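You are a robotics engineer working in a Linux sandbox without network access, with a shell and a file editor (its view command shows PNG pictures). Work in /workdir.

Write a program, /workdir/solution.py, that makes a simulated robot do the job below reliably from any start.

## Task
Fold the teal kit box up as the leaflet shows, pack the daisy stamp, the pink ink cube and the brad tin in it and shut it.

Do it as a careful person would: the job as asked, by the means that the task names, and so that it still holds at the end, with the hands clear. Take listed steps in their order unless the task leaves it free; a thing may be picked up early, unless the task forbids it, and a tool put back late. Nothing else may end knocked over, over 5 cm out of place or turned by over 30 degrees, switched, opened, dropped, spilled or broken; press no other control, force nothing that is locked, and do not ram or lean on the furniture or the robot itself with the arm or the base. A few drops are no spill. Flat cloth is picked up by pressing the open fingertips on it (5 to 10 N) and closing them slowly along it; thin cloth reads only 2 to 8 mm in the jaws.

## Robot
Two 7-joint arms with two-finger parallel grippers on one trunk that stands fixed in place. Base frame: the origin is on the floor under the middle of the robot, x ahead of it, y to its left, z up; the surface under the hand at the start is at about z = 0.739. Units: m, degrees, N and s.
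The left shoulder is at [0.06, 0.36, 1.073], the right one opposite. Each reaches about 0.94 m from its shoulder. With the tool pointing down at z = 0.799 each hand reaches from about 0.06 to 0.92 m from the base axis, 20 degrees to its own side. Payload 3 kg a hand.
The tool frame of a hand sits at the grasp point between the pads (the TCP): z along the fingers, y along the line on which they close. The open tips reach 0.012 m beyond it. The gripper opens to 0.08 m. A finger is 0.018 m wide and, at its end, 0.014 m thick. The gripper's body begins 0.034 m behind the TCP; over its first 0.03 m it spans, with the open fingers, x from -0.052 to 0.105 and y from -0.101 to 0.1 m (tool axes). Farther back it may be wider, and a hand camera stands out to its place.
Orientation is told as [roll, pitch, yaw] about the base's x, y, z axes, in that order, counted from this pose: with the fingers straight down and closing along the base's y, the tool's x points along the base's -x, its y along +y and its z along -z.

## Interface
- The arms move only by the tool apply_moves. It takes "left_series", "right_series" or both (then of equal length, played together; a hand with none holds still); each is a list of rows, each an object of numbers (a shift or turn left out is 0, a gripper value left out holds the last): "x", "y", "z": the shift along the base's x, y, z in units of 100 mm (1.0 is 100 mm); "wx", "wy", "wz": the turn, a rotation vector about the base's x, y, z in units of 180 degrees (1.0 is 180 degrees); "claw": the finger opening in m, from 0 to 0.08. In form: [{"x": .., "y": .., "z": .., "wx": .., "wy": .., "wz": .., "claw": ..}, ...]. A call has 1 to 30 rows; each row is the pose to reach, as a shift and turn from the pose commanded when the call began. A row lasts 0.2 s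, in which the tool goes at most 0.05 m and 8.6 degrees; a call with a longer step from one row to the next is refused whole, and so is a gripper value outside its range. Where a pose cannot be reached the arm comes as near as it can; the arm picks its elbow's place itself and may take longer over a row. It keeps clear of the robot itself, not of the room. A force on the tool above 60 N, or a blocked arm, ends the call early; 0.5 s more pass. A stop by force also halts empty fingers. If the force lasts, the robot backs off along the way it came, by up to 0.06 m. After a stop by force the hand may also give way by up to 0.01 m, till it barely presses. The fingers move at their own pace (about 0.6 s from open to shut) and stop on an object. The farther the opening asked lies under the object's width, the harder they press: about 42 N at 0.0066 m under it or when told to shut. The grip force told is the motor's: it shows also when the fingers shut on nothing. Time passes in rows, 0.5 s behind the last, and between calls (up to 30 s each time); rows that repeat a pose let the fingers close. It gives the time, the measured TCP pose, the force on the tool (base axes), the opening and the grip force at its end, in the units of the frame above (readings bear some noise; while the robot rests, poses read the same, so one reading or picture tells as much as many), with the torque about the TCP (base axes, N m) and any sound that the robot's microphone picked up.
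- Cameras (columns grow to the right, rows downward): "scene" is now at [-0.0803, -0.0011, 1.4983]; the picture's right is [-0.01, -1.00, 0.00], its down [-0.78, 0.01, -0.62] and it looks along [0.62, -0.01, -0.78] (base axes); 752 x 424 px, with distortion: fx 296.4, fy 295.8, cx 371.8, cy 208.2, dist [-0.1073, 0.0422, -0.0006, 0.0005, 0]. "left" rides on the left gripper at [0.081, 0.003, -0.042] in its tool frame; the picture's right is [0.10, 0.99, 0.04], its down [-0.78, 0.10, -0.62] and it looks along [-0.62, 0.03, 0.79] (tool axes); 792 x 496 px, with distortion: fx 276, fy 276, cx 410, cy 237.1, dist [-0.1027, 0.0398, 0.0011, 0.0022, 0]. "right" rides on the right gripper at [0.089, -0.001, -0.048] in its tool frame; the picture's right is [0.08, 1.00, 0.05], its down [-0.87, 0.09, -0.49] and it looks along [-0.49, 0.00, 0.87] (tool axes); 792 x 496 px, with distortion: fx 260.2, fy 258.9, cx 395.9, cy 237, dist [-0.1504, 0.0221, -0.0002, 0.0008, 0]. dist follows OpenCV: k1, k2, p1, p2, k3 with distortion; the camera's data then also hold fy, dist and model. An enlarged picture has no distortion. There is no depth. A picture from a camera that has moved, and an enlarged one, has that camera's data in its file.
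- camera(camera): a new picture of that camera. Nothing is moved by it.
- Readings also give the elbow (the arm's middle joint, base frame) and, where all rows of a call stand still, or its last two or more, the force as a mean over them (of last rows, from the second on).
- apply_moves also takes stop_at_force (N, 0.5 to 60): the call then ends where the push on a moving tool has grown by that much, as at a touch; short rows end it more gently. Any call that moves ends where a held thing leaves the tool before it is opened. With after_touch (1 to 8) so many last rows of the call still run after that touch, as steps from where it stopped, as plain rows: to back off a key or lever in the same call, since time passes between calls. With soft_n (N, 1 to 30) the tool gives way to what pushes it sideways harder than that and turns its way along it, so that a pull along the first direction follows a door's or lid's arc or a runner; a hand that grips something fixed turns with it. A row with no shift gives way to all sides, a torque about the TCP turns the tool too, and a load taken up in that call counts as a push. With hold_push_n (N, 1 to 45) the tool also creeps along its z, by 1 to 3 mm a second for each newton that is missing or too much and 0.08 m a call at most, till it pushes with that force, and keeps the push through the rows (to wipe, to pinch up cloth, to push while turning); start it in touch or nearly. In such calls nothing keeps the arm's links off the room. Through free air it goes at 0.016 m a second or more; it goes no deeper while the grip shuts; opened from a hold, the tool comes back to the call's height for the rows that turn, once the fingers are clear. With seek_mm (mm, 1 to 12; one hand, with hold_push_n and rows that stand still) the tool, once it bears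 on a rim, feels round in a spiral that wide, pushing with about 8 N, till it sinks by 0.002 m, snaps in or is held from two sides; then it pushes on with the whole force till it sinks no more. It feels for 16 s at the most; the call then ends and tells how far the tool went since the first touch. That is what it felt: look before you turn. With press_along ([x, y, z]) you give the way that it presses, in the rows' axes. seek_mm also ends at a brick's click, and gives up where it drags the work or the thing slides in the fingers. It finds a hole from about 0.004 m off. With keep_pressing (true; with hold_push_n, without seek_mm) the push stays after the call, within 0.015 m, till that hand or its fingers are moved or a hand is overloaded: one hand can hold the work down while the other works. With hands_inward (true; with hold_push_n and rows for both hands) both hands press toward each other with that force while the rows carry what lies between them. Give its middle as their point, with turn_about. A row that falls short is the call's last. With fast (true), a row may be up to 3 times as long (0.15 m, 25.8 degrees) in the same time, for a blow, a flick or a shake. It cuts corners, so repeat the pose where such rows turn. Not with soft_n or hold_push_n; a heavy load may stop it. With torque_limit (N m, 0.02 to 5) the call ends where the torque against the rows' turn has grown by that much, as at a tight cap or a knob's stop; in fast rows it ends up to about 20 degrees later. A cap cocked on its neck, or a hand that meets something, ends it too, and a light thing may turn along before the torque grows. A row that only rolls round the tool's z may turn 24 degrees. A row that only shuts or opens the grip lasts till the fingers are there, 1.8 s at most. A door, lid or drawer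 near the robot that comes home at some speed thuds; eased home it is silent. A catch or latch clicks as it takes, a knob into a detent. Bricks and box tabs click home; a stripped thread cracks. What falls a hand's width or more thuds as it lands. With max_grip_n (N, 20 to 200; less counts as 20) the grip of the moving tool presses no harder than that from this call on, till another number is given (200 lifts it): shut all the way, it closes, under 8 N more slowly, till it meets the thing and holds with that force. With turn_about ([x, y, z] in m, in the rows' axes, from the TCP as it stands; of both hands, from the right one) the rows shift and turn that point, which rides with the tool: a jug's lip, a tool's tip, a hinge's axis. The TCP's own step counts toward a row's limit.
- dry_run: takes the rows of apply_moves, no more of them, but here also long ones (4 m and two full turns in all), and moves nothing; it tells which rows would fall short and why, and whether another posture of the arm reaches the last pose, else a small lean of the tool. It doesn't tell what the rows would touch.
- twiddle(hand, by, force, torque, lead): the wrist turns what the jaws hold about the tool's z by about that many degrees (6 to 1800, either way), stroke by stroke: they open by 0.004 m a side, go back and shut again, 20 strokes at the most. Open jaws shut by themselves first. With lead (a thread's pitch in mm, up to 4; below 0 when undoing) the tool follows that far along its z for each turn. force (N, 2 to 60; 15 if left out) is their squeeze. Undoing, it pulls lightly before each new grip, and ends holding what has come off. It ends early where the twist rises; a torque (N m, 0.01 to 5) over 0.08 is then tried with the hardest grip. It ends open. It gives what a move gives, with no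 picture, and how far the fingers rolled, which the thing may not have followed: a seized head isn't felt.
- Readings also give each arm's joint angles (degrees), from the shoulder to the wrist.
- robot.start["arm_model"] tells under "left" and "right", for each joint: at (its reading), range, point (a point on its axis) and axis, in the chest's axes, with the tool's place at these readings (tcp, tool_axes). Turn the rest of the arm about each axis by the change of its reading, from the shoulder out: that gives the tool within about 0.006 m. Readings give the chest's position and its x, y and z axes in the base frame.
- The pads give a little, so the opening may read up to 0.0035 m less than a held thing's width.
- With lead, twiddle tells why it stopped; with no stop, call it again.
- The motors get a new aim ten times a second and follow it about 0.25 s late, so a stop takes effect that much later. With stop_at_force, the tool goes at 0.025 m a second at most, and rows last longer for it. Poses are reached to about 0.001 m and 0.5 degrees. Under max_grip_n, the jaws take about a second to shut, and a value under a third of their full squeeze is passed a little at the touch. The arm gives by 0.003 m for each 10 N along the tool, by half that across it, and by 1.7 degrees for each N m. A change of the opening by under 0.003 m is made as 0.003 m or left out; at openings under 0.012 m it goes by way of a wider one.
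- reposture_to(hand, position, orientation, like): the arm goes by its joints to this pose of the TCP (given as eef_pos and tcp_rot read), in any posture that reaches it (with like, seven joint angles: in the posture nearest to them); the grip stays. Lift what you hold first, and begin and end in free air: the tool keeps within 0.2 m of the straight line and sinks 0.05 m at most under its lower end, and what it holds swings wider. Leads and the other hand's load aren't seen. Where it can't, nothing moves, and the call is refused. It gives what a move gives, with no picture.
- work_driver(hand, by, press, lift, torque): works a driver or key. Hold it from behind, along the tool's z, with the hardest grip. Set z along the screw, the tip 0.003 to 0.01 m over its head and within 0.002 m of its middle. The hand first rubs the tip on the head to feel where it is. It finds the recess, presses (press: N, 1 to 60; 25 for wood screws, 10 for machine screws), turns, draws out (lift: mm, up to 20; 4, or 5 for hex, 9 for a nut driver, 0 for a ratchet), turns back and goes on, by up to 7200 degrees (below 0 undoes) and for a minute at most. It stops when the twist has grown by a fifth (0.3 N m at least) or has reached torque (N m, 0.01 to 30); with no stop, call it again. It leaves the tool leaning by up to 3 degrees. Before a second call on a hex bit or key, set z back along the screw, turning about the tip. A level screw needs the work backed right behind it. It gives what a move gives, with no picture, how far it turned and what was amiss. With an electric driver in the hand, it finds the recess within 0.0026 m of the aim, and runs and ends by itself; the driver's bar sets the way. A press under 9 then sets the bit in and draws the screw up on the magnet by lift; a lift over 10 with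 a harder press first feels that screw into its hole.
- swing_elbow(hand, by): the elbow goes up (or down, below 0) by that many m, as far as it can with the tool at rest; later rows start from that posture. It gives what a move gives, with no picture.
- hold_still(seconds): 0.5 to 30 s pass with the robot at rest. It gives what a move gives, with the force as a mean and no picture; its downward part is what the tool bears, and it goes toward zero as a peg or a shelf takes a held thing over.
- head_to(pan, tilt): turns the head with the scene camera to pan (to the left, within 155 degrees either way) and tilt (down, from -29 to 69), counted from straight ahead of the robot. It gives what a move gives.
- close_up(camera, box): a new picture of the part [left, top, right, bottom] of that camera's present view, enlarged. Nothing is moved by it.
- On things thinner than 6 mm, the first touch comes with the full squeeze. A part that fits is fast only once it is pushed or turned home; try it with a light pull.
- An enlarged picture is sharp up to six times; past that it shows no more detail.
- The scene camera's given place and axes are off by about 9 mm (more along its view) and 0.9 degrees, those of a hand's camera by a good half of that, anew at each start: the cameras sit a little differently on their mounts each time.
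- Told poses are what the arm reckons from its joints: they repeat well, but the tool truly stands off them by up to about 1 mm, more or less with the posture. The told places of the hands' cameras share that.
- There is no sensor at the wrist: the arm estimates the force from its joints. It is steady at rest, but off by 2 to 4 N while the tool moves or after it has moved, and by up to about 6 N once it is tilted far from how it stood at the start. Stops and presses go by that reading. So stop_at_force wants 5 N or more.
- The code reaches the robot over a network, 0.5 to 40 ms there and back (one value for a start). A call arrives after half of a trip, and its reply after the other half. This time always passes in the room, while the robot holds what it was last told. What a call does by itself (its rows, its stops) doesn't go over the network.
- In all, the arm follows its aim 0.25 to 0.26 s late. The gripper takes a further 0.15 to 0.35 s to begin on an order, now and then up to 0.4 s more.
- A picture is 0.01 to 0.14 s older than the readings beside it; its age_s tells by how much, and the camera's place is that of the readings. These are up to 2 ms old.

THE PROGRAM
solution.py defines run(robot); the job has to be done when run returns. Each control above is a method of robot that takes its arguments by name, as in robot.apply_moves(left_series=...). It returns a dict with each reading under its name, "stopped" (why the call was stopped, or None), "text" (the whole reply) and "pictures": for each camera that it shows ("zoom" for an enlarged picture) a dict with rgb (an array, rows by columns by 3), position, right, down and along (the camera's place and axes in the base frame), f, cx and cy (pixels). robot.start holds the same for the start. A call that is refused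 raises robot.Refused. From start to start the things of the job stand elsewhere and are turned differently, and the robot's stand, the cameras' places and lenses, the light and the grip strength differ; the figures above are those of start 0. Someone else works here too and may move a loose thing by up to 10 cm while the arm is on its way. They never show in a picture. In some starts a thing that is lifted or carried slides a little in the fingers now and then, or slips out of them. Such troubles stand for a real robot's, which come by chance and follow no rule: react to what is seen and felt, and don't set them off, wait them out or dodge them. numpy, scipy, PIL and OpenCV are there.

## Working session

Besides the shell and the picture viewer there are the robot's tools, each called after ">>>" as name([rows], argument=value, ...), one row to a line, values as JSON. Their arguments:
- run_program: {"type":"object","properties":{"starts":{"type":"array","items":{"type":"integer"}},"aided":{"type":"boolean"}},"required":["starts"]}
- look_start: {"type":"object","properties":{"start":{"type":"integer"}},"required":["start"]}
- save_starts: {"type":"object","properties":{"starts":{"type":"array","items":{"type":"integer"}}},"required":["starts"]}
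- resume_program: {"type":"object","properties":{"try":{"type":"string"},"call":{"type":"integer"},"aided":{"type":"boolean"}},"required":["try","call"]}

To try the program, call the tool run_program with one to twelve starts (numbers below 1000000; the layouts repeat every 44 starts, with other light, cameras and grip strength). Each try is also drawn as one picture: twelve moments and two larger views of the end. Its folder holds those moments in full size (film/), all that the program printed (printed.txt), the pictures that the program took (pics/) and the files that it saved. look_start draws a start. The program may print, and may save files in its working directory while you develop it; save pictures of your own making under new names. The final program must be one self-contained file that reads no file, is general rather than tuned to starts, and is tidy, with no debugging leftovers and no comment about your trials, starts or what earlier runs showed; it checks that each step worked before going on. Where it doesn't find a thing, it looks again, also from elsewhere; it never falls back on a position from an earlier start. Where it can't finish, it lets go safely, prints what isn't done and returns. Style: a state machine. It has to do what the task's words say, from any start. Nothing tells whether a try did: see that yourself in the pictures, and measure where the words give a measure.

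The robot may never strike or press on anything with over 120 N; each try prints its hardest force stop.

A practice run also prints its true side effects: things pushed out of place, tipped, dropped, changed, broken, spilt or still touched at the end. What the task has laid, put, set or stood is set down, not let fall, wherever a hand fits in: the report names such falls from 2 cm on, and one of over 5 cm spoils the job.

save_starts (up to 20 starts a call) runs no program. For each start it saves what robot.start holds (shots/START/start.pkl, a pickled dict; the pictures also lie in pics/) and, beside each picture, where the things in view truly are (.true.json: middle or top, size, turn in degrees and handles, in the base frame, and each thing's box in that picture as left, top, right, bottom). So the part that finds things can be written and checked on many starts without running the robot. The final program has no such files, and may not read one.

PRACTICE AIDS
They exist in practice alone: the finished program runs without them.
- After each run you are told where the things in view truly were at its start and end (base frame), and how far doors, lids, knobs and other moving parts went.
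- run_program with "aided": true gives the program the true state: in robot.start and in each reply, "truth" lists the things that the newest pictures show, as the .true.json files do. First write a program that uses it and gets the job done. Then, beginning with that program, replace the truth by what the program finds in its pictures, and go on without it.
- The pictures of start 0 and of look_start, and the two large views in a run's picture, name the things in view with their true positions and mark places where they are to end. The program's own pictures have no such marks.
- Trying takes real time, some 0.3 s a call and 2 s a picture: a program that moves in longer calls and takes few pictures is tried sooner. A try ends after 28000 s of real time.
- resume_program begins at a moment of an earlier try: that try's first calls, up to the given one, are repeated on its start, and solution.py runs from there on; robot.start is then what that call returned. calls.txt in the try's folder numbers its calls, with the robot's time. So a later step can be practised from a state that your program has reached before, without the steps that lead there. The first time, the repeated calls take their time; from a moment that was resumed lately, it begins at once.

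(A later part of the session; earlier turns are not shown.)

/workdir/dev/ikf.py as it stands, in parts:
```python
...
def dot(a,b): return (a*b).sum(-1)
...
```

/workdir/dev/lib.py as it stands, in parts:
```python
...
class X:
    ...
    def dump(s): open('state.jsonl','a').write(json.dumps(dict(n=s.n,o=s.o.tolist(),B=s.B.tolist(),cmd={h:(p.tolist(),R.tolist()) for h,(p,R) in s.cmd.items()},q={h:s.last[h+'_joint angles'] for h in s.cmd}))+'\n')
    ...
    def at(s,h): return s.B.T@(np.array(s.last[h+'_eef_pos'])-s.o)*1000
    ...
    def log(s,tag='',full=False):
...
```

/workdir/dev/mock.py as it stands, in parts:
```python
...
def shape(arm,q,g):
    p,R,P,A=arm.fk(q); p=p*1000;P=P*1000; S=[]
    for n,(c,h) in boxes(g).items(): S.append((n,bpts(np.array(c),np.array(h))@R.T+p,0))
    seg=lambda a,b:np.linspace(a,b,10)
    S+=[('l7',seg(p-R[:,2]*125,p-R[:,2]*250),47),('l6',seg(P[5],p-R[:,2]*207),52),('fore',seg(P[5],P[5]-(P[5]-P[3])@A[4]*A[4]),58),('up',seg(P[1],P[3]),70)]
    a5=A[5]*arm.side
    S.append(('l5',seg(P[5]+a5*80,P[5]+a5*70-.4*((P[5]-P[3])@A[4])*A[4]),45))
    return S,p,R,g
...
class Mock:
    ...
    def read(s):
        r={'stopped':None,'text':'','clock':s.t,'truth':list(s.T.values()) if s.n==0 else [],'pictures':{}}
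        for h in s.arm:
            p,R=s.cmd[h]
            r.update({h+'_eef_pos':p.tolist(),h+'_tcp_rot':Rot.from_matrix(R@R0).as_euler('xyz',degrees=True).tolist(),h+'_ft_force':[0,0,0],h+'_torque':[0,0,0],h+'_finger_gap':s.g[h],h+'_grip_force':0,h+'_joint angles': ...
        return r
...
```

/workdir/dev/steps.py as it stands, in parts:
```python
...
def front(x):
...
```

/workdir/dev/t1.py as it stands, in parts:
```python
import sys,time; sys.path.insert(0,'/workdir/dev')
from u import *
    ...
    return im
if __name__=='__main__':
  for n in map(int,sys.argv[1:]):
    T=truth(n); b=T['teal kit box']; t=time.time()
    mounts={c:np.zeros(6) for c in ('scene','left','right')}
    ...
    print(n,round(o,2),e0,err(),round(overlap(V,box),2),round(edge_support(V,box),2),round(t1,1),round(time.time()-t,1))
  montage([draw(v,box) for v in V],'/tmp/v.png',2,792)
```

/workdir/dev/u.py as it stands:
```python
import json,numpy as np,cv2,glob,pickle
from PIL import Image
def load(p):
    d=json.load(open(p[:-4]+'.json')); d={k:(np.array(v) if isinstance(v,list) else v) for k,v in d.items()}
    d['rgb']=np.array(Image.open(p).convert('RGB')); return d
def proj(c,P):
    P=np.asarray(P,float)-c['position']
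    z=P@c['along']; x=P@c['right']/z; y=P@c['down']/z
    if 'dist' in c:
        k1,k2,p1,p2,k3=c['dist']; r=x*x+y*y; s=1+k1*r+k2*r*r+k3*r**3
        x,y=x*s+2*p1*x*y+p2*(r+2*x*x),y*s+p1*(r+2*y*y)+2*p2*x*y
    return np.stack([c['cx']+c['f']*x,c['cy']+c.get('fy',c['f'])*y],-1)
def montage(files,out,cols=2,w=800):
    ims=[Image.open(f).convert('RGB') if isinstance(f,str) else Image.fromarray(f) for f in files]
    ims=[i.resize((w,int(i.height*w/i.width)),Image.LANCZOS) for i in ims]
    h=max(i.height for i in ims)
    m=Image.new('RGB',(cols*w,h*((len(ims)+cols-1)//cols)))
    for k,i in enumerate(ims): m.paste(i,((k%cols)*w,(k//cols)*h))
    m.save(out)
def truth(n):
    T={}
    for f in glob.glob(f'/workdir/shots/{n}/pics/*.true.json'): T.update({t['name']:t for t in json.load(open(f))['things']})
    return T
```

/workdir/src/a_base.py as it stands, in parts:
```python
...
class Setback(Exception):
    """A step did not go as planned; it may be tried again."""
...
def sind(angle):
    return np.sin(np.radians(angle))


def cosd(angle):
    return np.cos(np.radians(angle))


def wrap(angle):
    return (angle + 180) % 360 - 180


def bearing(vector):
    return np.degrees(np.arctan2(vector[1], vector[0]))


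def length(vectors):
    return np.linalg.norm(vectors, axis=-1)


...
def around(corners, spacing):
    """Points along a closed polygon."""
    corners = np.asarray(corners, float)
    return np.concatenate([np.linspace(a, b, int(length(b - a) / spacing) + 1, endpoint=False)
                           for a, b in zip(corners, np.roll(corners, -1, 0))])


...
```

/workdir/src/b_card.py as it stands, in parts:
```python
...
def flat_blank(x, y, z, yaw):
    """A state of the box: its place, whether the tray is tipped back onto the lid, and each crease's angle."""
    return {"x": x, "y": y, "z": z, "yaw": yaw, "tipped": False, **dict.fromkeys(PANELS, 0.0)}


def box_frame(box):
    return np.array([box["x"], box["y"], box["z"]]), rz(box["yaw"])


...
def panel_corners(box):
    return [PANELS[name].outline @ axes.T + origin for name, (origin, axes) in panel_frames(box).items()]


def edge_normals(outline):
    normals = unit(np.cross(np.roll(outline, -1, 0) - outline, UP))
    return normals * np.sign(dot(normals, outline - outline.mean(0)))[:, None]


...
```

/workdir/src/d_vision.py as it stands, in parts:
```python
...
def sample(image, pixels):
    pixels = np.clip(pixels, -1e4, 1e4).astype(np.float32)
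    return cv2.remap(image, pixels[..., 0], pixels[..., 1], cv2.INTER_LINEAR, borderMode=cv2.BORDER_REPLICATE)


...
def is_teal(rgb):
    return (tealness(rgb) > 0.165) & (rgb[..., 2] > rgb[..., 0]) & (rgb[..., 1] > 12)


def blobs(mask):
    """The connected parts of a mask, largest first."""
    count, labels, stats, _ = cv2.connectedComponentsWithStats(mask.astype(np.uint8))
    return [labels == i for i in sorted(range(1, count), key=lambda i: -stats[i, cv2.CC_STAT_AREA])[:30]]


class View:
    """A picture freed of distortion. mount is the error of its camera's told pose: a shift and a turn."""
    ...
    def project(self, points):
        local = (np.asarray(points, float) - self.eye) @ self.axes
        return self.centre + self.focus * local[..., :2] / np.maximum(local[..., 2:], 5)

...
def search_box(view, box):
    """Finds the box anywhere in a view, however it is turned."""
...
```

```bash
cd /workdir && for r in 026 038 040; do echo "== $r"; sed -n '/^def main/,$p' runs/${r}_*/solution.py | cut -c1-230 | head -32; done; echo; cut -c1-140 runs/025*/log.txt | head -24;  cut -c1-140 runs/026*/log.txt | head -12; cut -c1-150 runs/038*/log.txt | sed 's/RS=.*IW=9[0-9]//' | head -30
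```

```text
== 026
def main(x):
    reframe(x)
    def st(t): x.log(t+' gap %.1f %.0fN'%(x.last['left_finger_gap']*1000,x.last['left_grip_force']))
    x.move(left=P((X0,-61,18),tool(180)),lc=25); st('25')
    x.move(left=P((X0,-61,10),tool(180)),step=2); st('low')
    for k in range(3):
        x.move(left=P((X0,-66,10),tool(180)),lc=0,step=1); st('shut')
        x.call('hold_still',seconds=3); st('wait')
        if k==0: x.call('camera',camera='left')
        x.move(lc=24); st('open'); reframe(x)
== 038
def main(x):
    reframe(x)
    x.move(right=[P((60,60,220),rx(-20)@tool(0)),P((200,195,160),tool(-45))],left=P((-100,150,160),tool(190)))
    up=flatten(x,'left',(-40,190),tool(190,-12),40)
    crease(x,'right',(81.8,195),0,40.4,-90,150)
    x.move(right=P((80,310,85),tool(0)))
    crease(x,'right',(40,253.5),90,39.8,0,104,True)
    x.move(right=P((200,250,160),tool(0)))
    x.move(left=up,step=12); x.log('up',True); reframe(x)
    x.move(left=P((-200,195,160),tool(225)))
    up=flatten(x,'right',(40,195),tool(0,-12),50)
    crease(x,'left',(-81.8,190),180,40.4,-90,152)
    x.move(left=P((-200,100,160),tool(180)))
    x.move(right=up,step=12); x.log('up',True); reframe(x)
== 040
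def main(x):
    x.limit=999
    pose=x.cm('right'); x.o[:2]=(.53,-.13); x.B=rz(-180); x.move(right=pose,step=15,turn=5); x.log('turned'); x.limit=30
    x.move(rc=40); x.move(right=rockp(0,0,70)); x.log('off',True); reframe(x)
    x.move(right=[P((0,-60,230),tool(0)),P((0,290,230),tool(0))],rc=80)
    rb(x,'left',tip_pose((0,-90,160),RH,(0,0,-1)))
    x.move(left=[tip_pose((0,-68,90),RH,(0,0,-1)),tip_pose((0,-68,59),RH,(0,0,-1))],lc=40)
    x.call('apply_moves',left_series=[{}]*3,hold_push_n=18,keep_pressing=True,press_along=[0,0,-1]); x.log('hold',True)
    p,R=lidpush(30); x.move(right=[(p+[0,45,40],R),(p+[0,45,-5],R),(p+[0,3,-5],R)]); x.log('behind')
    for a,b in ((30,90),(90,128),(128,145),(145,156)): x.move(right=[lidpush(e) for e in np.linspace(a,b,8)]); x.log(f'e{b}')
    x.call('camera',camera='scene'); x.call('camera',camera='right'); x.call('camera',camera='left')
    x.move(left=[tip_pose((0,-68,58),RH,(0,0,-1)),tip_pose((0,-100,58),RH,(0,0,-1)),flappush(156,45,40)]); x.log('holder off')
    x.move(left=[flappush(156,f) for f in np.linspace(45,108,9)]); x.log('flap',True); x.call('camera',camera='scene'); x.call('camera',camera='right'); x.call('camera',camera='left')
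    x.move(right=[lidpush(e) for e in (158,161,164,167,170)]); x.log('e170',True)
    x.rel('left',(0,-40,10)); x.log('guide off')
    x.move(right=[lidpush(e) for e in np.linspace(170,186,7)],stop_at_force=25,ok=True); x.log('shut',True)
    x.call('hold_still',seconds=10); x.log('held',True)
    x.rel('right',(0,15,80)); x.log('free',True)
    for i in range(3): x.call('hold_still',seconds=10); x.call('camera',camera='left'); x.log('later',True)

#78 hold R(22.8,197.5,17.2) F(3,-4,18) | LFE=79 RBE=81 LBE=81 box(-1,2,1) y-88 t0  
#81 f30 L(-47.6,-180.6,71.0) F(-2,-8,1) | FW=19 WT=21 IW=14 box(-1,3,1) y-88 t0  
#82 let go L(-46.8,-217.1,20.1) F(-0,-2,2) | FW=5 WT=7 IW=0   
#83 f40 L(-46.8,-162.5,81.5) F(-1,-6,2) | FW=30 WT=27 IW=14 box(0,3,1) y-88 t0  
#84 f90 L(-45.7,-74.4,92.2) F(2,-4,3) | LS=78 RFE=104 LFE=104 FW=93 IW=10 box(-1,3,1) y-88 t0  
#85 flat L(-45.2,-62.4,64.8) F(-2,-3,15) | LS=83 RFE=110 LFE=110 FW=92 WT=66 IW=14 box(0,3,1) y-88 t0  
#87 free L(-44.5,-65.1,63.5) F(1,-3,12) R(0.4,110.1,96.9) F(1,2,1) | RS=85 LS=85 RFE=111 LFE=111 RBE=81 LBE=81 FW=92 WT=72 IW=13 box(0,0,1) 
#90 hold R(-0.4,76.1,62.0) F(1,1,10) | RS=88 LS=88 RFE=96 LFE=96 RBE=78 LBE=77 FW=91 WT=82 IW=10   
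#91 pull74 L(-44.8,-65.3,60.2) F(1,-2,5) R(-0.6,76.5,59.7) F(0,-0,17) | RS=92 LS=92 RFE=90 LFE=90 RBE=77 LBE=76 FW=90 WT=83 IW=9   
#92 pull68 L(-44.8,-65.3,60.1) F(1,-2,5) R(-2.4,76.2,58.3) F(-1,1,17) | RS=91 LS=92 RFE=90 LFE=90 RBE=76 LBE=77 FW=90 WT=84 IW=9 box(0,0,1) 
#94 z36 L(-44.3,-61.4,54.1) F(1,-3,4) | WT=96 IW=8   
#95 z31 L(-44.4,-61.2,50.9) F(1,-3,8) | FW=91 WT=98 IW=12   
#96 z26 L(-44.5,-60.4,46.1) F(1,-1,8) | WT=99 IW=20   
#97 z20 L(-44.2,-60.2,40.5) F(2,-0,9) | FW=90 IW=30   
#98 z14 L(-44.2,-61.1,35.3) F(2,-3,10) | IW=38   
#99 away L(-44.7,-59.4,32.7) F(1,-1,6) R(121.1,147.4,123.7) F(-2,0,0) | RS=91 LS=92 RFE=90 LFE=90 RBE=76 LBE=79 FW=90 WT=98 IW=38   
#100 upright L(-47.1,-57.8,29.3) F(-0,-3,3) | IW=45 box(-5,-2,1) y-88 t0  
#102 g26 L(-47.0,-61.3,29.0) F(-1,-3,-1) | IW=56 box(-6,-1,1) y-88 t0  
0.0253 3.5
#103 g20 L(-46.8,-63.9,30.4) F(-1,-1,-2) | LS=91 FW=89 WT=97 IW=62 box(-5,-1,2) y-88 t1  
0.0221 7.1
#104 g15 L(-47.0,-65.7,31.8) F(0,-2,2) | RS=89 LS=89 WT=89 IW=74 box(-5,-2,2) y-88 t1  
0.0196 14.3
#105 shut L(-46.8,-67.0,31.1) F(-0,-1,4) | WT=83 IW=81 box(-5,-3,2) y-88 t1  
#101 25 gap 24.1 4N L(-47.1,-61.4,29.5) F(2,-3,4) | RS=91 LS=92 RFE=90 LFE=90 RBE=76 LBE=79 FW=90 WT=98 IW=58 box(-6,0,1) y-88 t0  
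left the tool
#103 low gap 25.5 2N L(-46.4,-61.1,25.2) F(2,-3,8) |  box(-5,-1,1) y-88 t0  
#104 shut gap 12.4 17N L(-46.3,-65.6,25.0) F(2,-4,13) | RS=88 LS=88 WT=69 IW=105 box(-5,1,1) y-88 t0  
#105 wait gap 12.0 16N L(-46.3,-65.7,25.0) F(2,-5,14) | IW=106   
#107 open gap 24.4 0N L(-46.0,-66.5,24.8) F(1,-2,-1) | WT=70 IW=108 box(-5,2,1) y-88 t0  
#108 shut gap 9.2 25N L(-47.4,-66.0,19.8) F(3,-5,10) | WT=71 IW=109 box(-3,3,1) y-88 t0  
#109 wait gap 9.2 25N L(-47.4,-65.9,19.8) F(3,-4,10) |    
#110 open gap 24.1 0N L(-47.5,-66.1,19.8) F(3,-3,1) | WT=70 box(-4,1,1) y-88 t0  
#111 shut gap 9.3 25N L(-48.1,-65.8,19.7) F(4,-3,2) | WT=72 IW=108 box(-4,3,1) y-88 t0  
#112 wait gap 9.3 24N L(-48.1,-65.8,19.7) F(4,-3,3) |    
#113 open gap 24.3 0N L(-48.5,-65.7,19.1) F(3,-3,2) | RS=89 LS=89 WT=78 IW=101 box(-4,2,1) y-88 t0  
#158 hold L(-43.0,189.5,16.2) F(-1,-7,19) | RS=89 LS=89 RBE=88 LBE=88 FW=89 WT=86 BW=32 box(1,12,39) y-111 t32  
#158 flat L(-42.4,188.2,16.2) F(-1,-7,19) R(199.5,192.8,173.0) F(1,-1,1) | RS=89 LS=89 RBE=88 LBE=88 FW=89 WT=86 BW=32 box(1,11,39) y-111 t32  
#161 lifted R(119.7,196.0,41.7) F(15,-2,10) | RW=52 box(-1,12,39) y-111 t32  
#162 let go R(133.6,193.5,14.0) F(4,-4,10) | RW=25   
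#163 over R(68.2,195.8,23.5) F(3,-0,4) | RW=153 box(-1,13,39) y-111 t32  
#165 rel L(-44.8,191.1,16.5) F(-5,-8,28) R(127.1,194.9,80.4) F(-2,0,-2) | RS=89 LS=89 RBE=88 LBE=88 FW=89 WT=86 BW=32 RW=91   
#169 lifted R(40.8,289.1,38.6) F(1,6,5) | FL=59 box(-4,11,39) y-112 t32  
#170 let go R(39.9,316.6,14.8) F(2,-2,6) | FL=29   
#171 over R(38.8,265.9,36.8) F(-1,5,-1) | FL=99   
#173 rel L(-43.3,190.1,16.4) F(-3,-11,29) R(40.2,307.9,84.1) F(0,-1,0) | RS=89 LS=89 RBE=88 LBE=88 FW=89 WT=86 BW=32 RW=91 FL=59   
#175 up L(-41.0,159.9,125.1) F(3,-3,0) R(200.2,250.7,171.0) F(1,0,1) | RS=89 LS=89 RBE=88 LBE=88 FW=89 WT=86 BW=32 RW=91 FL=59 box(-2,10,39) y-112 t32
#180 hold R(42.6,195.2,16.7) F(4,-6,20) |  box(0,0,39) y-112 t32  
#180 flat L(-199.0,204.3,172.6) F(1,-1,0) R(43.8,205.8,16.7) F(4,-6,20) | RS=89 LS=89 RBE=88 LBE=88 WT=86 BW=32 RW=91 FL=59 box(1,11,39) y-112 t32  
#183 lifted L(-117.9,191.6,38.8) F(-7,-4,6) | LW=58   
#184 let go L(-135.5,188.9,13.7) F(1,2,6) | LW=28   
#185 over L(-68.0,190.1,25.3) F(-3,-1,5) | LW=152   
#187 rel L(-125.9,190.3,80.6) F(1,-1,2) R(43.6,206.1,16.7) F(5,-8,27) | RS=89 LS=89 RBE=88 LBE=88 WT=86 BW=32 RW=91 LW=90 FL=59   
#189 up L(-199.8,101.0,171.1) F(2,-2,1) R(43.1,165.0,130.6) F(1,1,-2) | RS=89 LS=89 RBE=88 LBE=88 FW=89 WT=86 BW=32 RW=91 LW=90 FL=59 box(-0,4,38) y-1
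```

```bash
cd /workdir && cat > src/e_room.py <<'E'
# ---------------------------------------------------------------------------------------------- the table

Site = namedtuple("Site", "yaws wrists support sweep")
BOARD_SIZE, BOARD_HEIGHT = (97, 233), 6.0
MAP_STEP = 4


def warmth(rgb):
    return (rgb[..., 0] - rgb[..., 2]) / (rgb[..., 0] + rgb[..., 2] + 4)


def heading(angle):
    return np.array([cosd(angle), sind(angle), 0.0])


def placed(points, places):
    """Points of the box frame as they lie on the table for each place (x, y, yaw), as complex numbers."""
    spots = np.asarray(points)[:, :2] @ [1, 1j]
    return (places[..., :2] @ [1, 1j])[..., None] + np.exp(1j * np.radians(places[..., 2:])) * spots


def inside_by(spots, borders):
    """How far the spots lie inside all the borders, each given by its outward bearing and its distance."""
    return np.min([far - (spots * np.exp(-1j * np.radians(way))).real for way, far in borders], 0)


def slide(start, end, count):
    """Places from start to end along which the middle of the card goes straight."""
    def middle(places):
        return 58 * np.stack([-sind(places[..., 2]), cosd(places[..., 2]), 0 * places[..., 2]], -1)

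    way = np.linspace(start + middle(start), end + middle(end), count + 1)[1:]
    return way - middle(way)


class Table:
    """Where the table ends and what stands on it, as the head's camera sees it; chooses places to work at."""

    def __init__(self, view, box):
        self.view, self.centre = view, box_frame(box)[0]
        self.grid = np.dstack(np.meshgrid(np.arange(100, 1200, MAP_STEP), np.arange(-900, 750, MAP_STEP), box["z"]))
        self.rgb = sample(view.rgb, view.project(self.grid))
        blank = np.ones(self.rgb.shape[:2], np.uint8)
        for corners in panel_corners(box):
            cv2.fillConvexPoly(blank, np.round((corners - self.grid[0, 0])[:, :2] / MAP_STEP).astype(np.int32), 0)
        self.off_blank = MAP_STEP * cv2.distanceTransform(blank, cv2.DIST_L2, 3)
        self.warmth = np.median(warmth(self.rgb)[(self.off_blank > 15) & (self.off_blank < 90)])
        self.front = self.find_edge(np.arange(156, 205, 1.0), np.arange(-500, 400, 15))
        behind = self.front[1] - self.centre @ heading(self.front[0])
        self.end = self.find_edge([self.front[0] + 90], np.arange(20, 550, 10) - behind)
        self.leaflet = self.find_leaflet()
        self.board = self.find_board()
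        self.things = [self.board]

    def find_edge(self, ways, along):
        """The nearest straight line, seen from the blank in one of the ways, at which the wood ends."""
        distances = np.arange(40, 850, 3.0)
        scores = []
        for way in ways:
            line = self.centre + distances[:, None, None] * heading(way) + along[:, None] * heading(way + 90)
            near, far = (sample(self.view.rgb, self.view.project(line + k * heading(way))) + 4 for k in (-7, 5))
            change = np.log(near.sum(-1) / far.sum(-1)).clip(0) + 2 * np.abs(warmth(near) - warmth(far))
            scores.append(((change - 0.08).clip(0, 0.2) * (warmth(near) > 0.6 * self.warmth) * ~is_teal(far)).mean(1))
        scores = np.array(scores)
        first = np.argmax(scores.max(0) > 0.6 * scores.max())
        way, far = np.unravel_index(np.argmax(scores[:, :first + 10]), scores[:, :first + 10].shape)
        return ways[way], distances[far] + self.centre @ heading(ways[way])

    def find_leaflet(self):
        """The leaflet stands a little in front of where its lowest teal drawings seem to lie on the table."""
        spots = self.grid[..., :2] @ [1, 1j]
        depth = inside_by(spots, [self.front])
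        drawn = is_teal(self.rgb) & (self.off_blank > 30) & (depth > 450) & (inside_by(spots, [self.end]) > 0)
        drawn = cv2.erode(drawn.astype(np.uint8), np.ones((5, 5), np.uint8)) > 0
        if not drawn.any():
            raise Setback("the leaflet is not in sight")
        return self.front[0] + 180, depth[drawn].min() - 70 - self.front[1]

    def find_board(self):
        """The corners of the grey board."""
        on_table = inside_by(self.grid[..., :2] @ [1, 1j], [self.front, self.end, self.leaflet]) > 0
        grey = (warmth(self.rgb) < self.warmth / 2 - 0.04) & on_table & (self.off_blank > 6)
        grey = cv2.morphologyEx(cv2.medianBlur(grey.astype(np.uint8), 3), cv2.MORPH_CLOSE, np.ones((6, 6), np.uint8))
        shapes = [cv2.minAreaRect(self.grid[part][:, :2].astype(np.float32)) for part in blobs(grey)]
        misfits = [length(np.sort(shape[1]) - BOARD_SIZE) for shape in shapes]
        if min(misfits, default=np.inf) > 90:
            raise Setback("the goods board is not in sight")
        return cv2.boxPoints(shapes[int(np.argmin(misfits))]).astype(float)

    def clearance(self, spots):
        """The room between the spots and the robot, the wall, the leaflet and whatever lies on the table."""
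        room = inside_by(spots, [(180, -180), (self.end[0], self.end[1] + 30), self.leaflet])
        for corners in self.things:
            normals = edge_normals(np.c_[corners, np.zeros(len(corners))])[:, :2]
            room = np.minimum(room, -inside_by(spots, zip(bearing(normals.T), dot(normals, corners))))
        return room

    def trouble(self, places, card, support):
        """Grows as the card comes near an obstacle or its points of support come near the table's edge."""
        room = self.clearance(placed(card, places)).min(-1)
        hold = inside_by(placed(support, places), [self.front, self.end]).min(-1)
        return (30 - room).clip(0) ** 2 + (20 - hold).clip(0) ** 2

    def choose(self, site, box, shoulders):
        """The best place for the work; staying put counts as better than a small gain."""
        here = np.array([box["x"], box["y"], wrap(box["yaw"] + 150) - 150])
        yaws = np.arange(site.yaws[0], site.yaws[-1] + 1, 5)
        places = np.r_[[here], list(itertools.product(range(280, 760, 15), range(-450, 200, 15), yaws))]
        cost = self.trouble(places, np.r_[footprint(box), site.sweep], site.support)
        cost += ((places[:, 2] - site.yaws[1]) / 3) ** 2 + 1e4 * (np.clip(places[:, 2], *site.yaws[::2]) != places[:, 2])
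        for hand, wrists in site.wrists.items():
            far = np.abs(placed(wrists, places) - shoulders[hand][:2] @ [1, 1j])
            cost += ((far.max(1) - 660).clip(0) / 8) ** 2 + (far.max(1) - 750).clip(0) ** 2
            cost += ((370 - far.min(1)).clip(0) / 5) ** 2
        cost += length(places - here) / 8
        cost[0] -= 50
        return places[np.argmin(cost)]

    def route(self, box, goal, support):
        """Places that lead the box to the goal, by way of a roomy spot to turn at where it needs one."""
        here, card = np.array([box["x"], box["y"], goal[2] + wrap(box["yaw"] - goal[2])]), footprint(box)
        spots = np.array(list(itertools.product(range(320, 720, 20), range(-480, 120, 20), [0])))
        turns = [spots + np.append(-58 * heading(yaw + 90)[:2], yaw) for yaw in (here[2], goal[2])]
        stops = np.stack(np.broadcast_arrays(here, *turns, goal))
        stops = np.concatenate([np.r_[[here], slide(here, goal, 3)][:, None], stops], 1)
        cost = sum(self.trouble(slide(a, b, 9), card, support).mean(0) * length(b - a) / 100 + length(b - a) / 4
                   for a, b in zip(stops, stops[1:]))
        stops = stops[:, np.argmin(cost)]
        return np.concatenate([slide(a, b, int(length((b - a) * [1, 1, 3]) / 14) + 1) for a, b in zip(stops, stops[1:])])


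def footprint(box):
    """Points all over what the card covers, in the box frame."""
    panels = panel_corners({**box, "x": 0, "y": 0, "yaw": 0})
    points = np.concatenate([around(corners[:, :2], 60) for corners in panels])
    return points[np.unique(np.round(points / 12), axis=0, return_index=True)[1]]


E
cat > dev/t2.py <<'E'
import sys; sys.path.insert(0,'/workdir/dev')
from t1 import *
exec(open('/workdir/src/e_room.py').read())
def topdown(v,z,k=5):
    X,Y=np.meshgrid(np.arange(1150,50,-k),np.arange(700,-950,-k),indexing='ij')
    return sample(v.rgb,v.project(np.dstack([X,Y,0*X+z]))).clip(0,255).astype(np.uint8)
def px(p,k=5): p=np.asarray(p,float); return np.round(np.c_[(700-p[:,1])/k,(1150-p[:,0])/k]).astype(np.int32)
def drawroom(im,T):
    for way,far in (T.front,T.end,T.leaflet): cv2.polylines(im,[px([far*heading(way)+s*heading(way+90) for s in (-1500,1500)])],False,(255,0,0))
    cv2.polylines(im,[px(T.board)],True,(0,255,0))
def room(n):
    b=truth(n)['teal kit box']; m={'scene':np.zeros(6)}
    v=View('scene',load(f'/workdir/shots/{n}/pics/000_scene.png'),m['scene'])
    box=search_box(v,flat_blank(0,0,b['centre'][2]*1000-1.5,0))
    return v,box
if __name__=='__main__':
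  ims=[]; R={}
  for n in map(int,sys.argv[1:]):
    v,box=room(n); im=topdown(v,box['z']); t=time.time()
    try: T=Table(v,box); drawroom(im,T); R[n]=dict(box=box,front=T.front,end=T.end,leaflet=T.leaflet,board=T.board)
    except Setback as e: print(n,e)
    cv2.putText(im,str(n),(5,20),0,.7,(255,255,0),2); ims.append(im)
  print(time.time()-t); pickle.dump(R,open('/workdir/dev/rooms.pkl','wb'))
  montage(ims,'/tmp/v.png',7,270)
E
python3 dev/t2.py $(seq 0 39)
```

```text
0.10675430297851562
```

View /tmp/v.png

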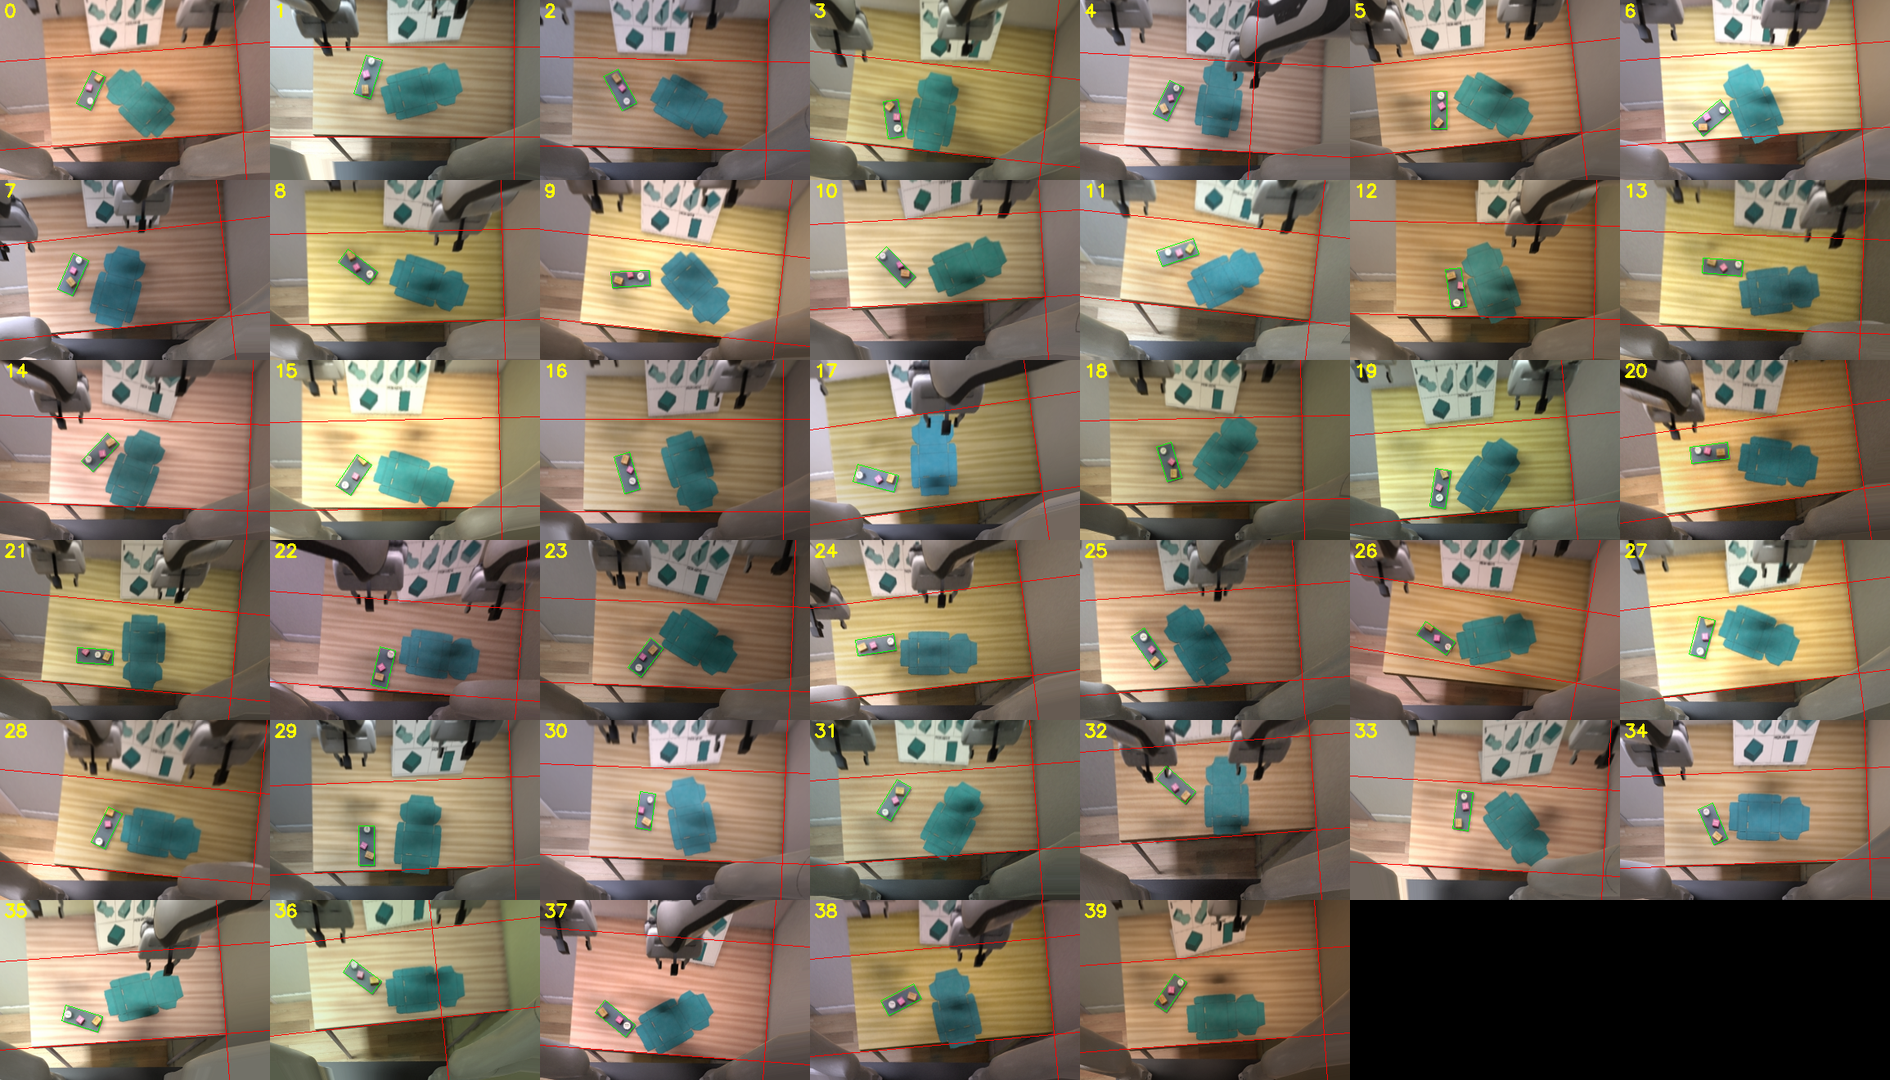

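```bash
cd /workdir && cp dev/rooms.pkl /tmp/r0.pkl && python3 - <<'E'
p='src/e_room.py'; s=open(p).read()
old=s[s.index("        distances = np.arange(40, 850, 3.0)"):s.index("        scores = np.array(scores)")]
new='''        distances = np.arange((self.outline @ heading(np.mean(ways))).max() - 80, 850, 3)
        scores = []
        for way in ways:
            line = self.centre + distances[:, None, None] * heading(way) + along[:, None] * heading(way + 90)
            near, far = (sample(self.view.rgb, self.view.project(line + k * heading(way))) + 4 for k in (-7, 5))
            ratio = np.log(near / far)
            change = np.abs(ratio.mean(-1)) + 1.5 * np.ptp(ratio, axis=-1)
            scores.append((change.clip(0, 0.45) ** 2 * (warmth(near) > 0.6 * self.warmth) * ~is_teal(far)).mean(1))
'''
s=s.replace(old,new).replace("        self.view, self.centre = view, box_frame(box)[0]\n","        self.view, self.centre = view, box_frame(box)[0]\n        self.outline = np.concatenate(panel_corners(box)) - self.centre\n")
open(p,'w').write(s)
E
python3 dev/t2.py $(seq 0 39); python3 - <<'E'
import pickle,numpy as np
a=pickle.load(open('/tmp/r0.pkl','rb')); b=pickle.load(open('/workdir/dev/rooms.pkl','rb'))
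for n in a:
    u,v=(np.r_[r[n]['front'],r[n]['end'][1]].round() for r in (a,b))
    if np.abs(u-v).max()>12: print(n,u,v)
print(sorted(round(r['end'][1]) for r in b.values()))
E
```

```text
0.14701509475708008
4 [ 177. -241.  325.] [ 177. -242.  751.]
12 [ 179. -317.  786.] [ 180. -301.  799.]
26 [ 171. -379.  634.] [ 174. -279.  665.]
36 [ 186. -396.  390.] [ 186. -397.  818.]
[661, 665, 665, 673, 675, 680, 686, 688, 689, 694, 700, 713, 715, 715, 736, 741, 746, 748, 751, 757, 762, 775, 777, 781, 783, 793, 794, 796, 799, 803, 805, 809, 809, 817, 818, 818, 823, 829, 834, 836]
```

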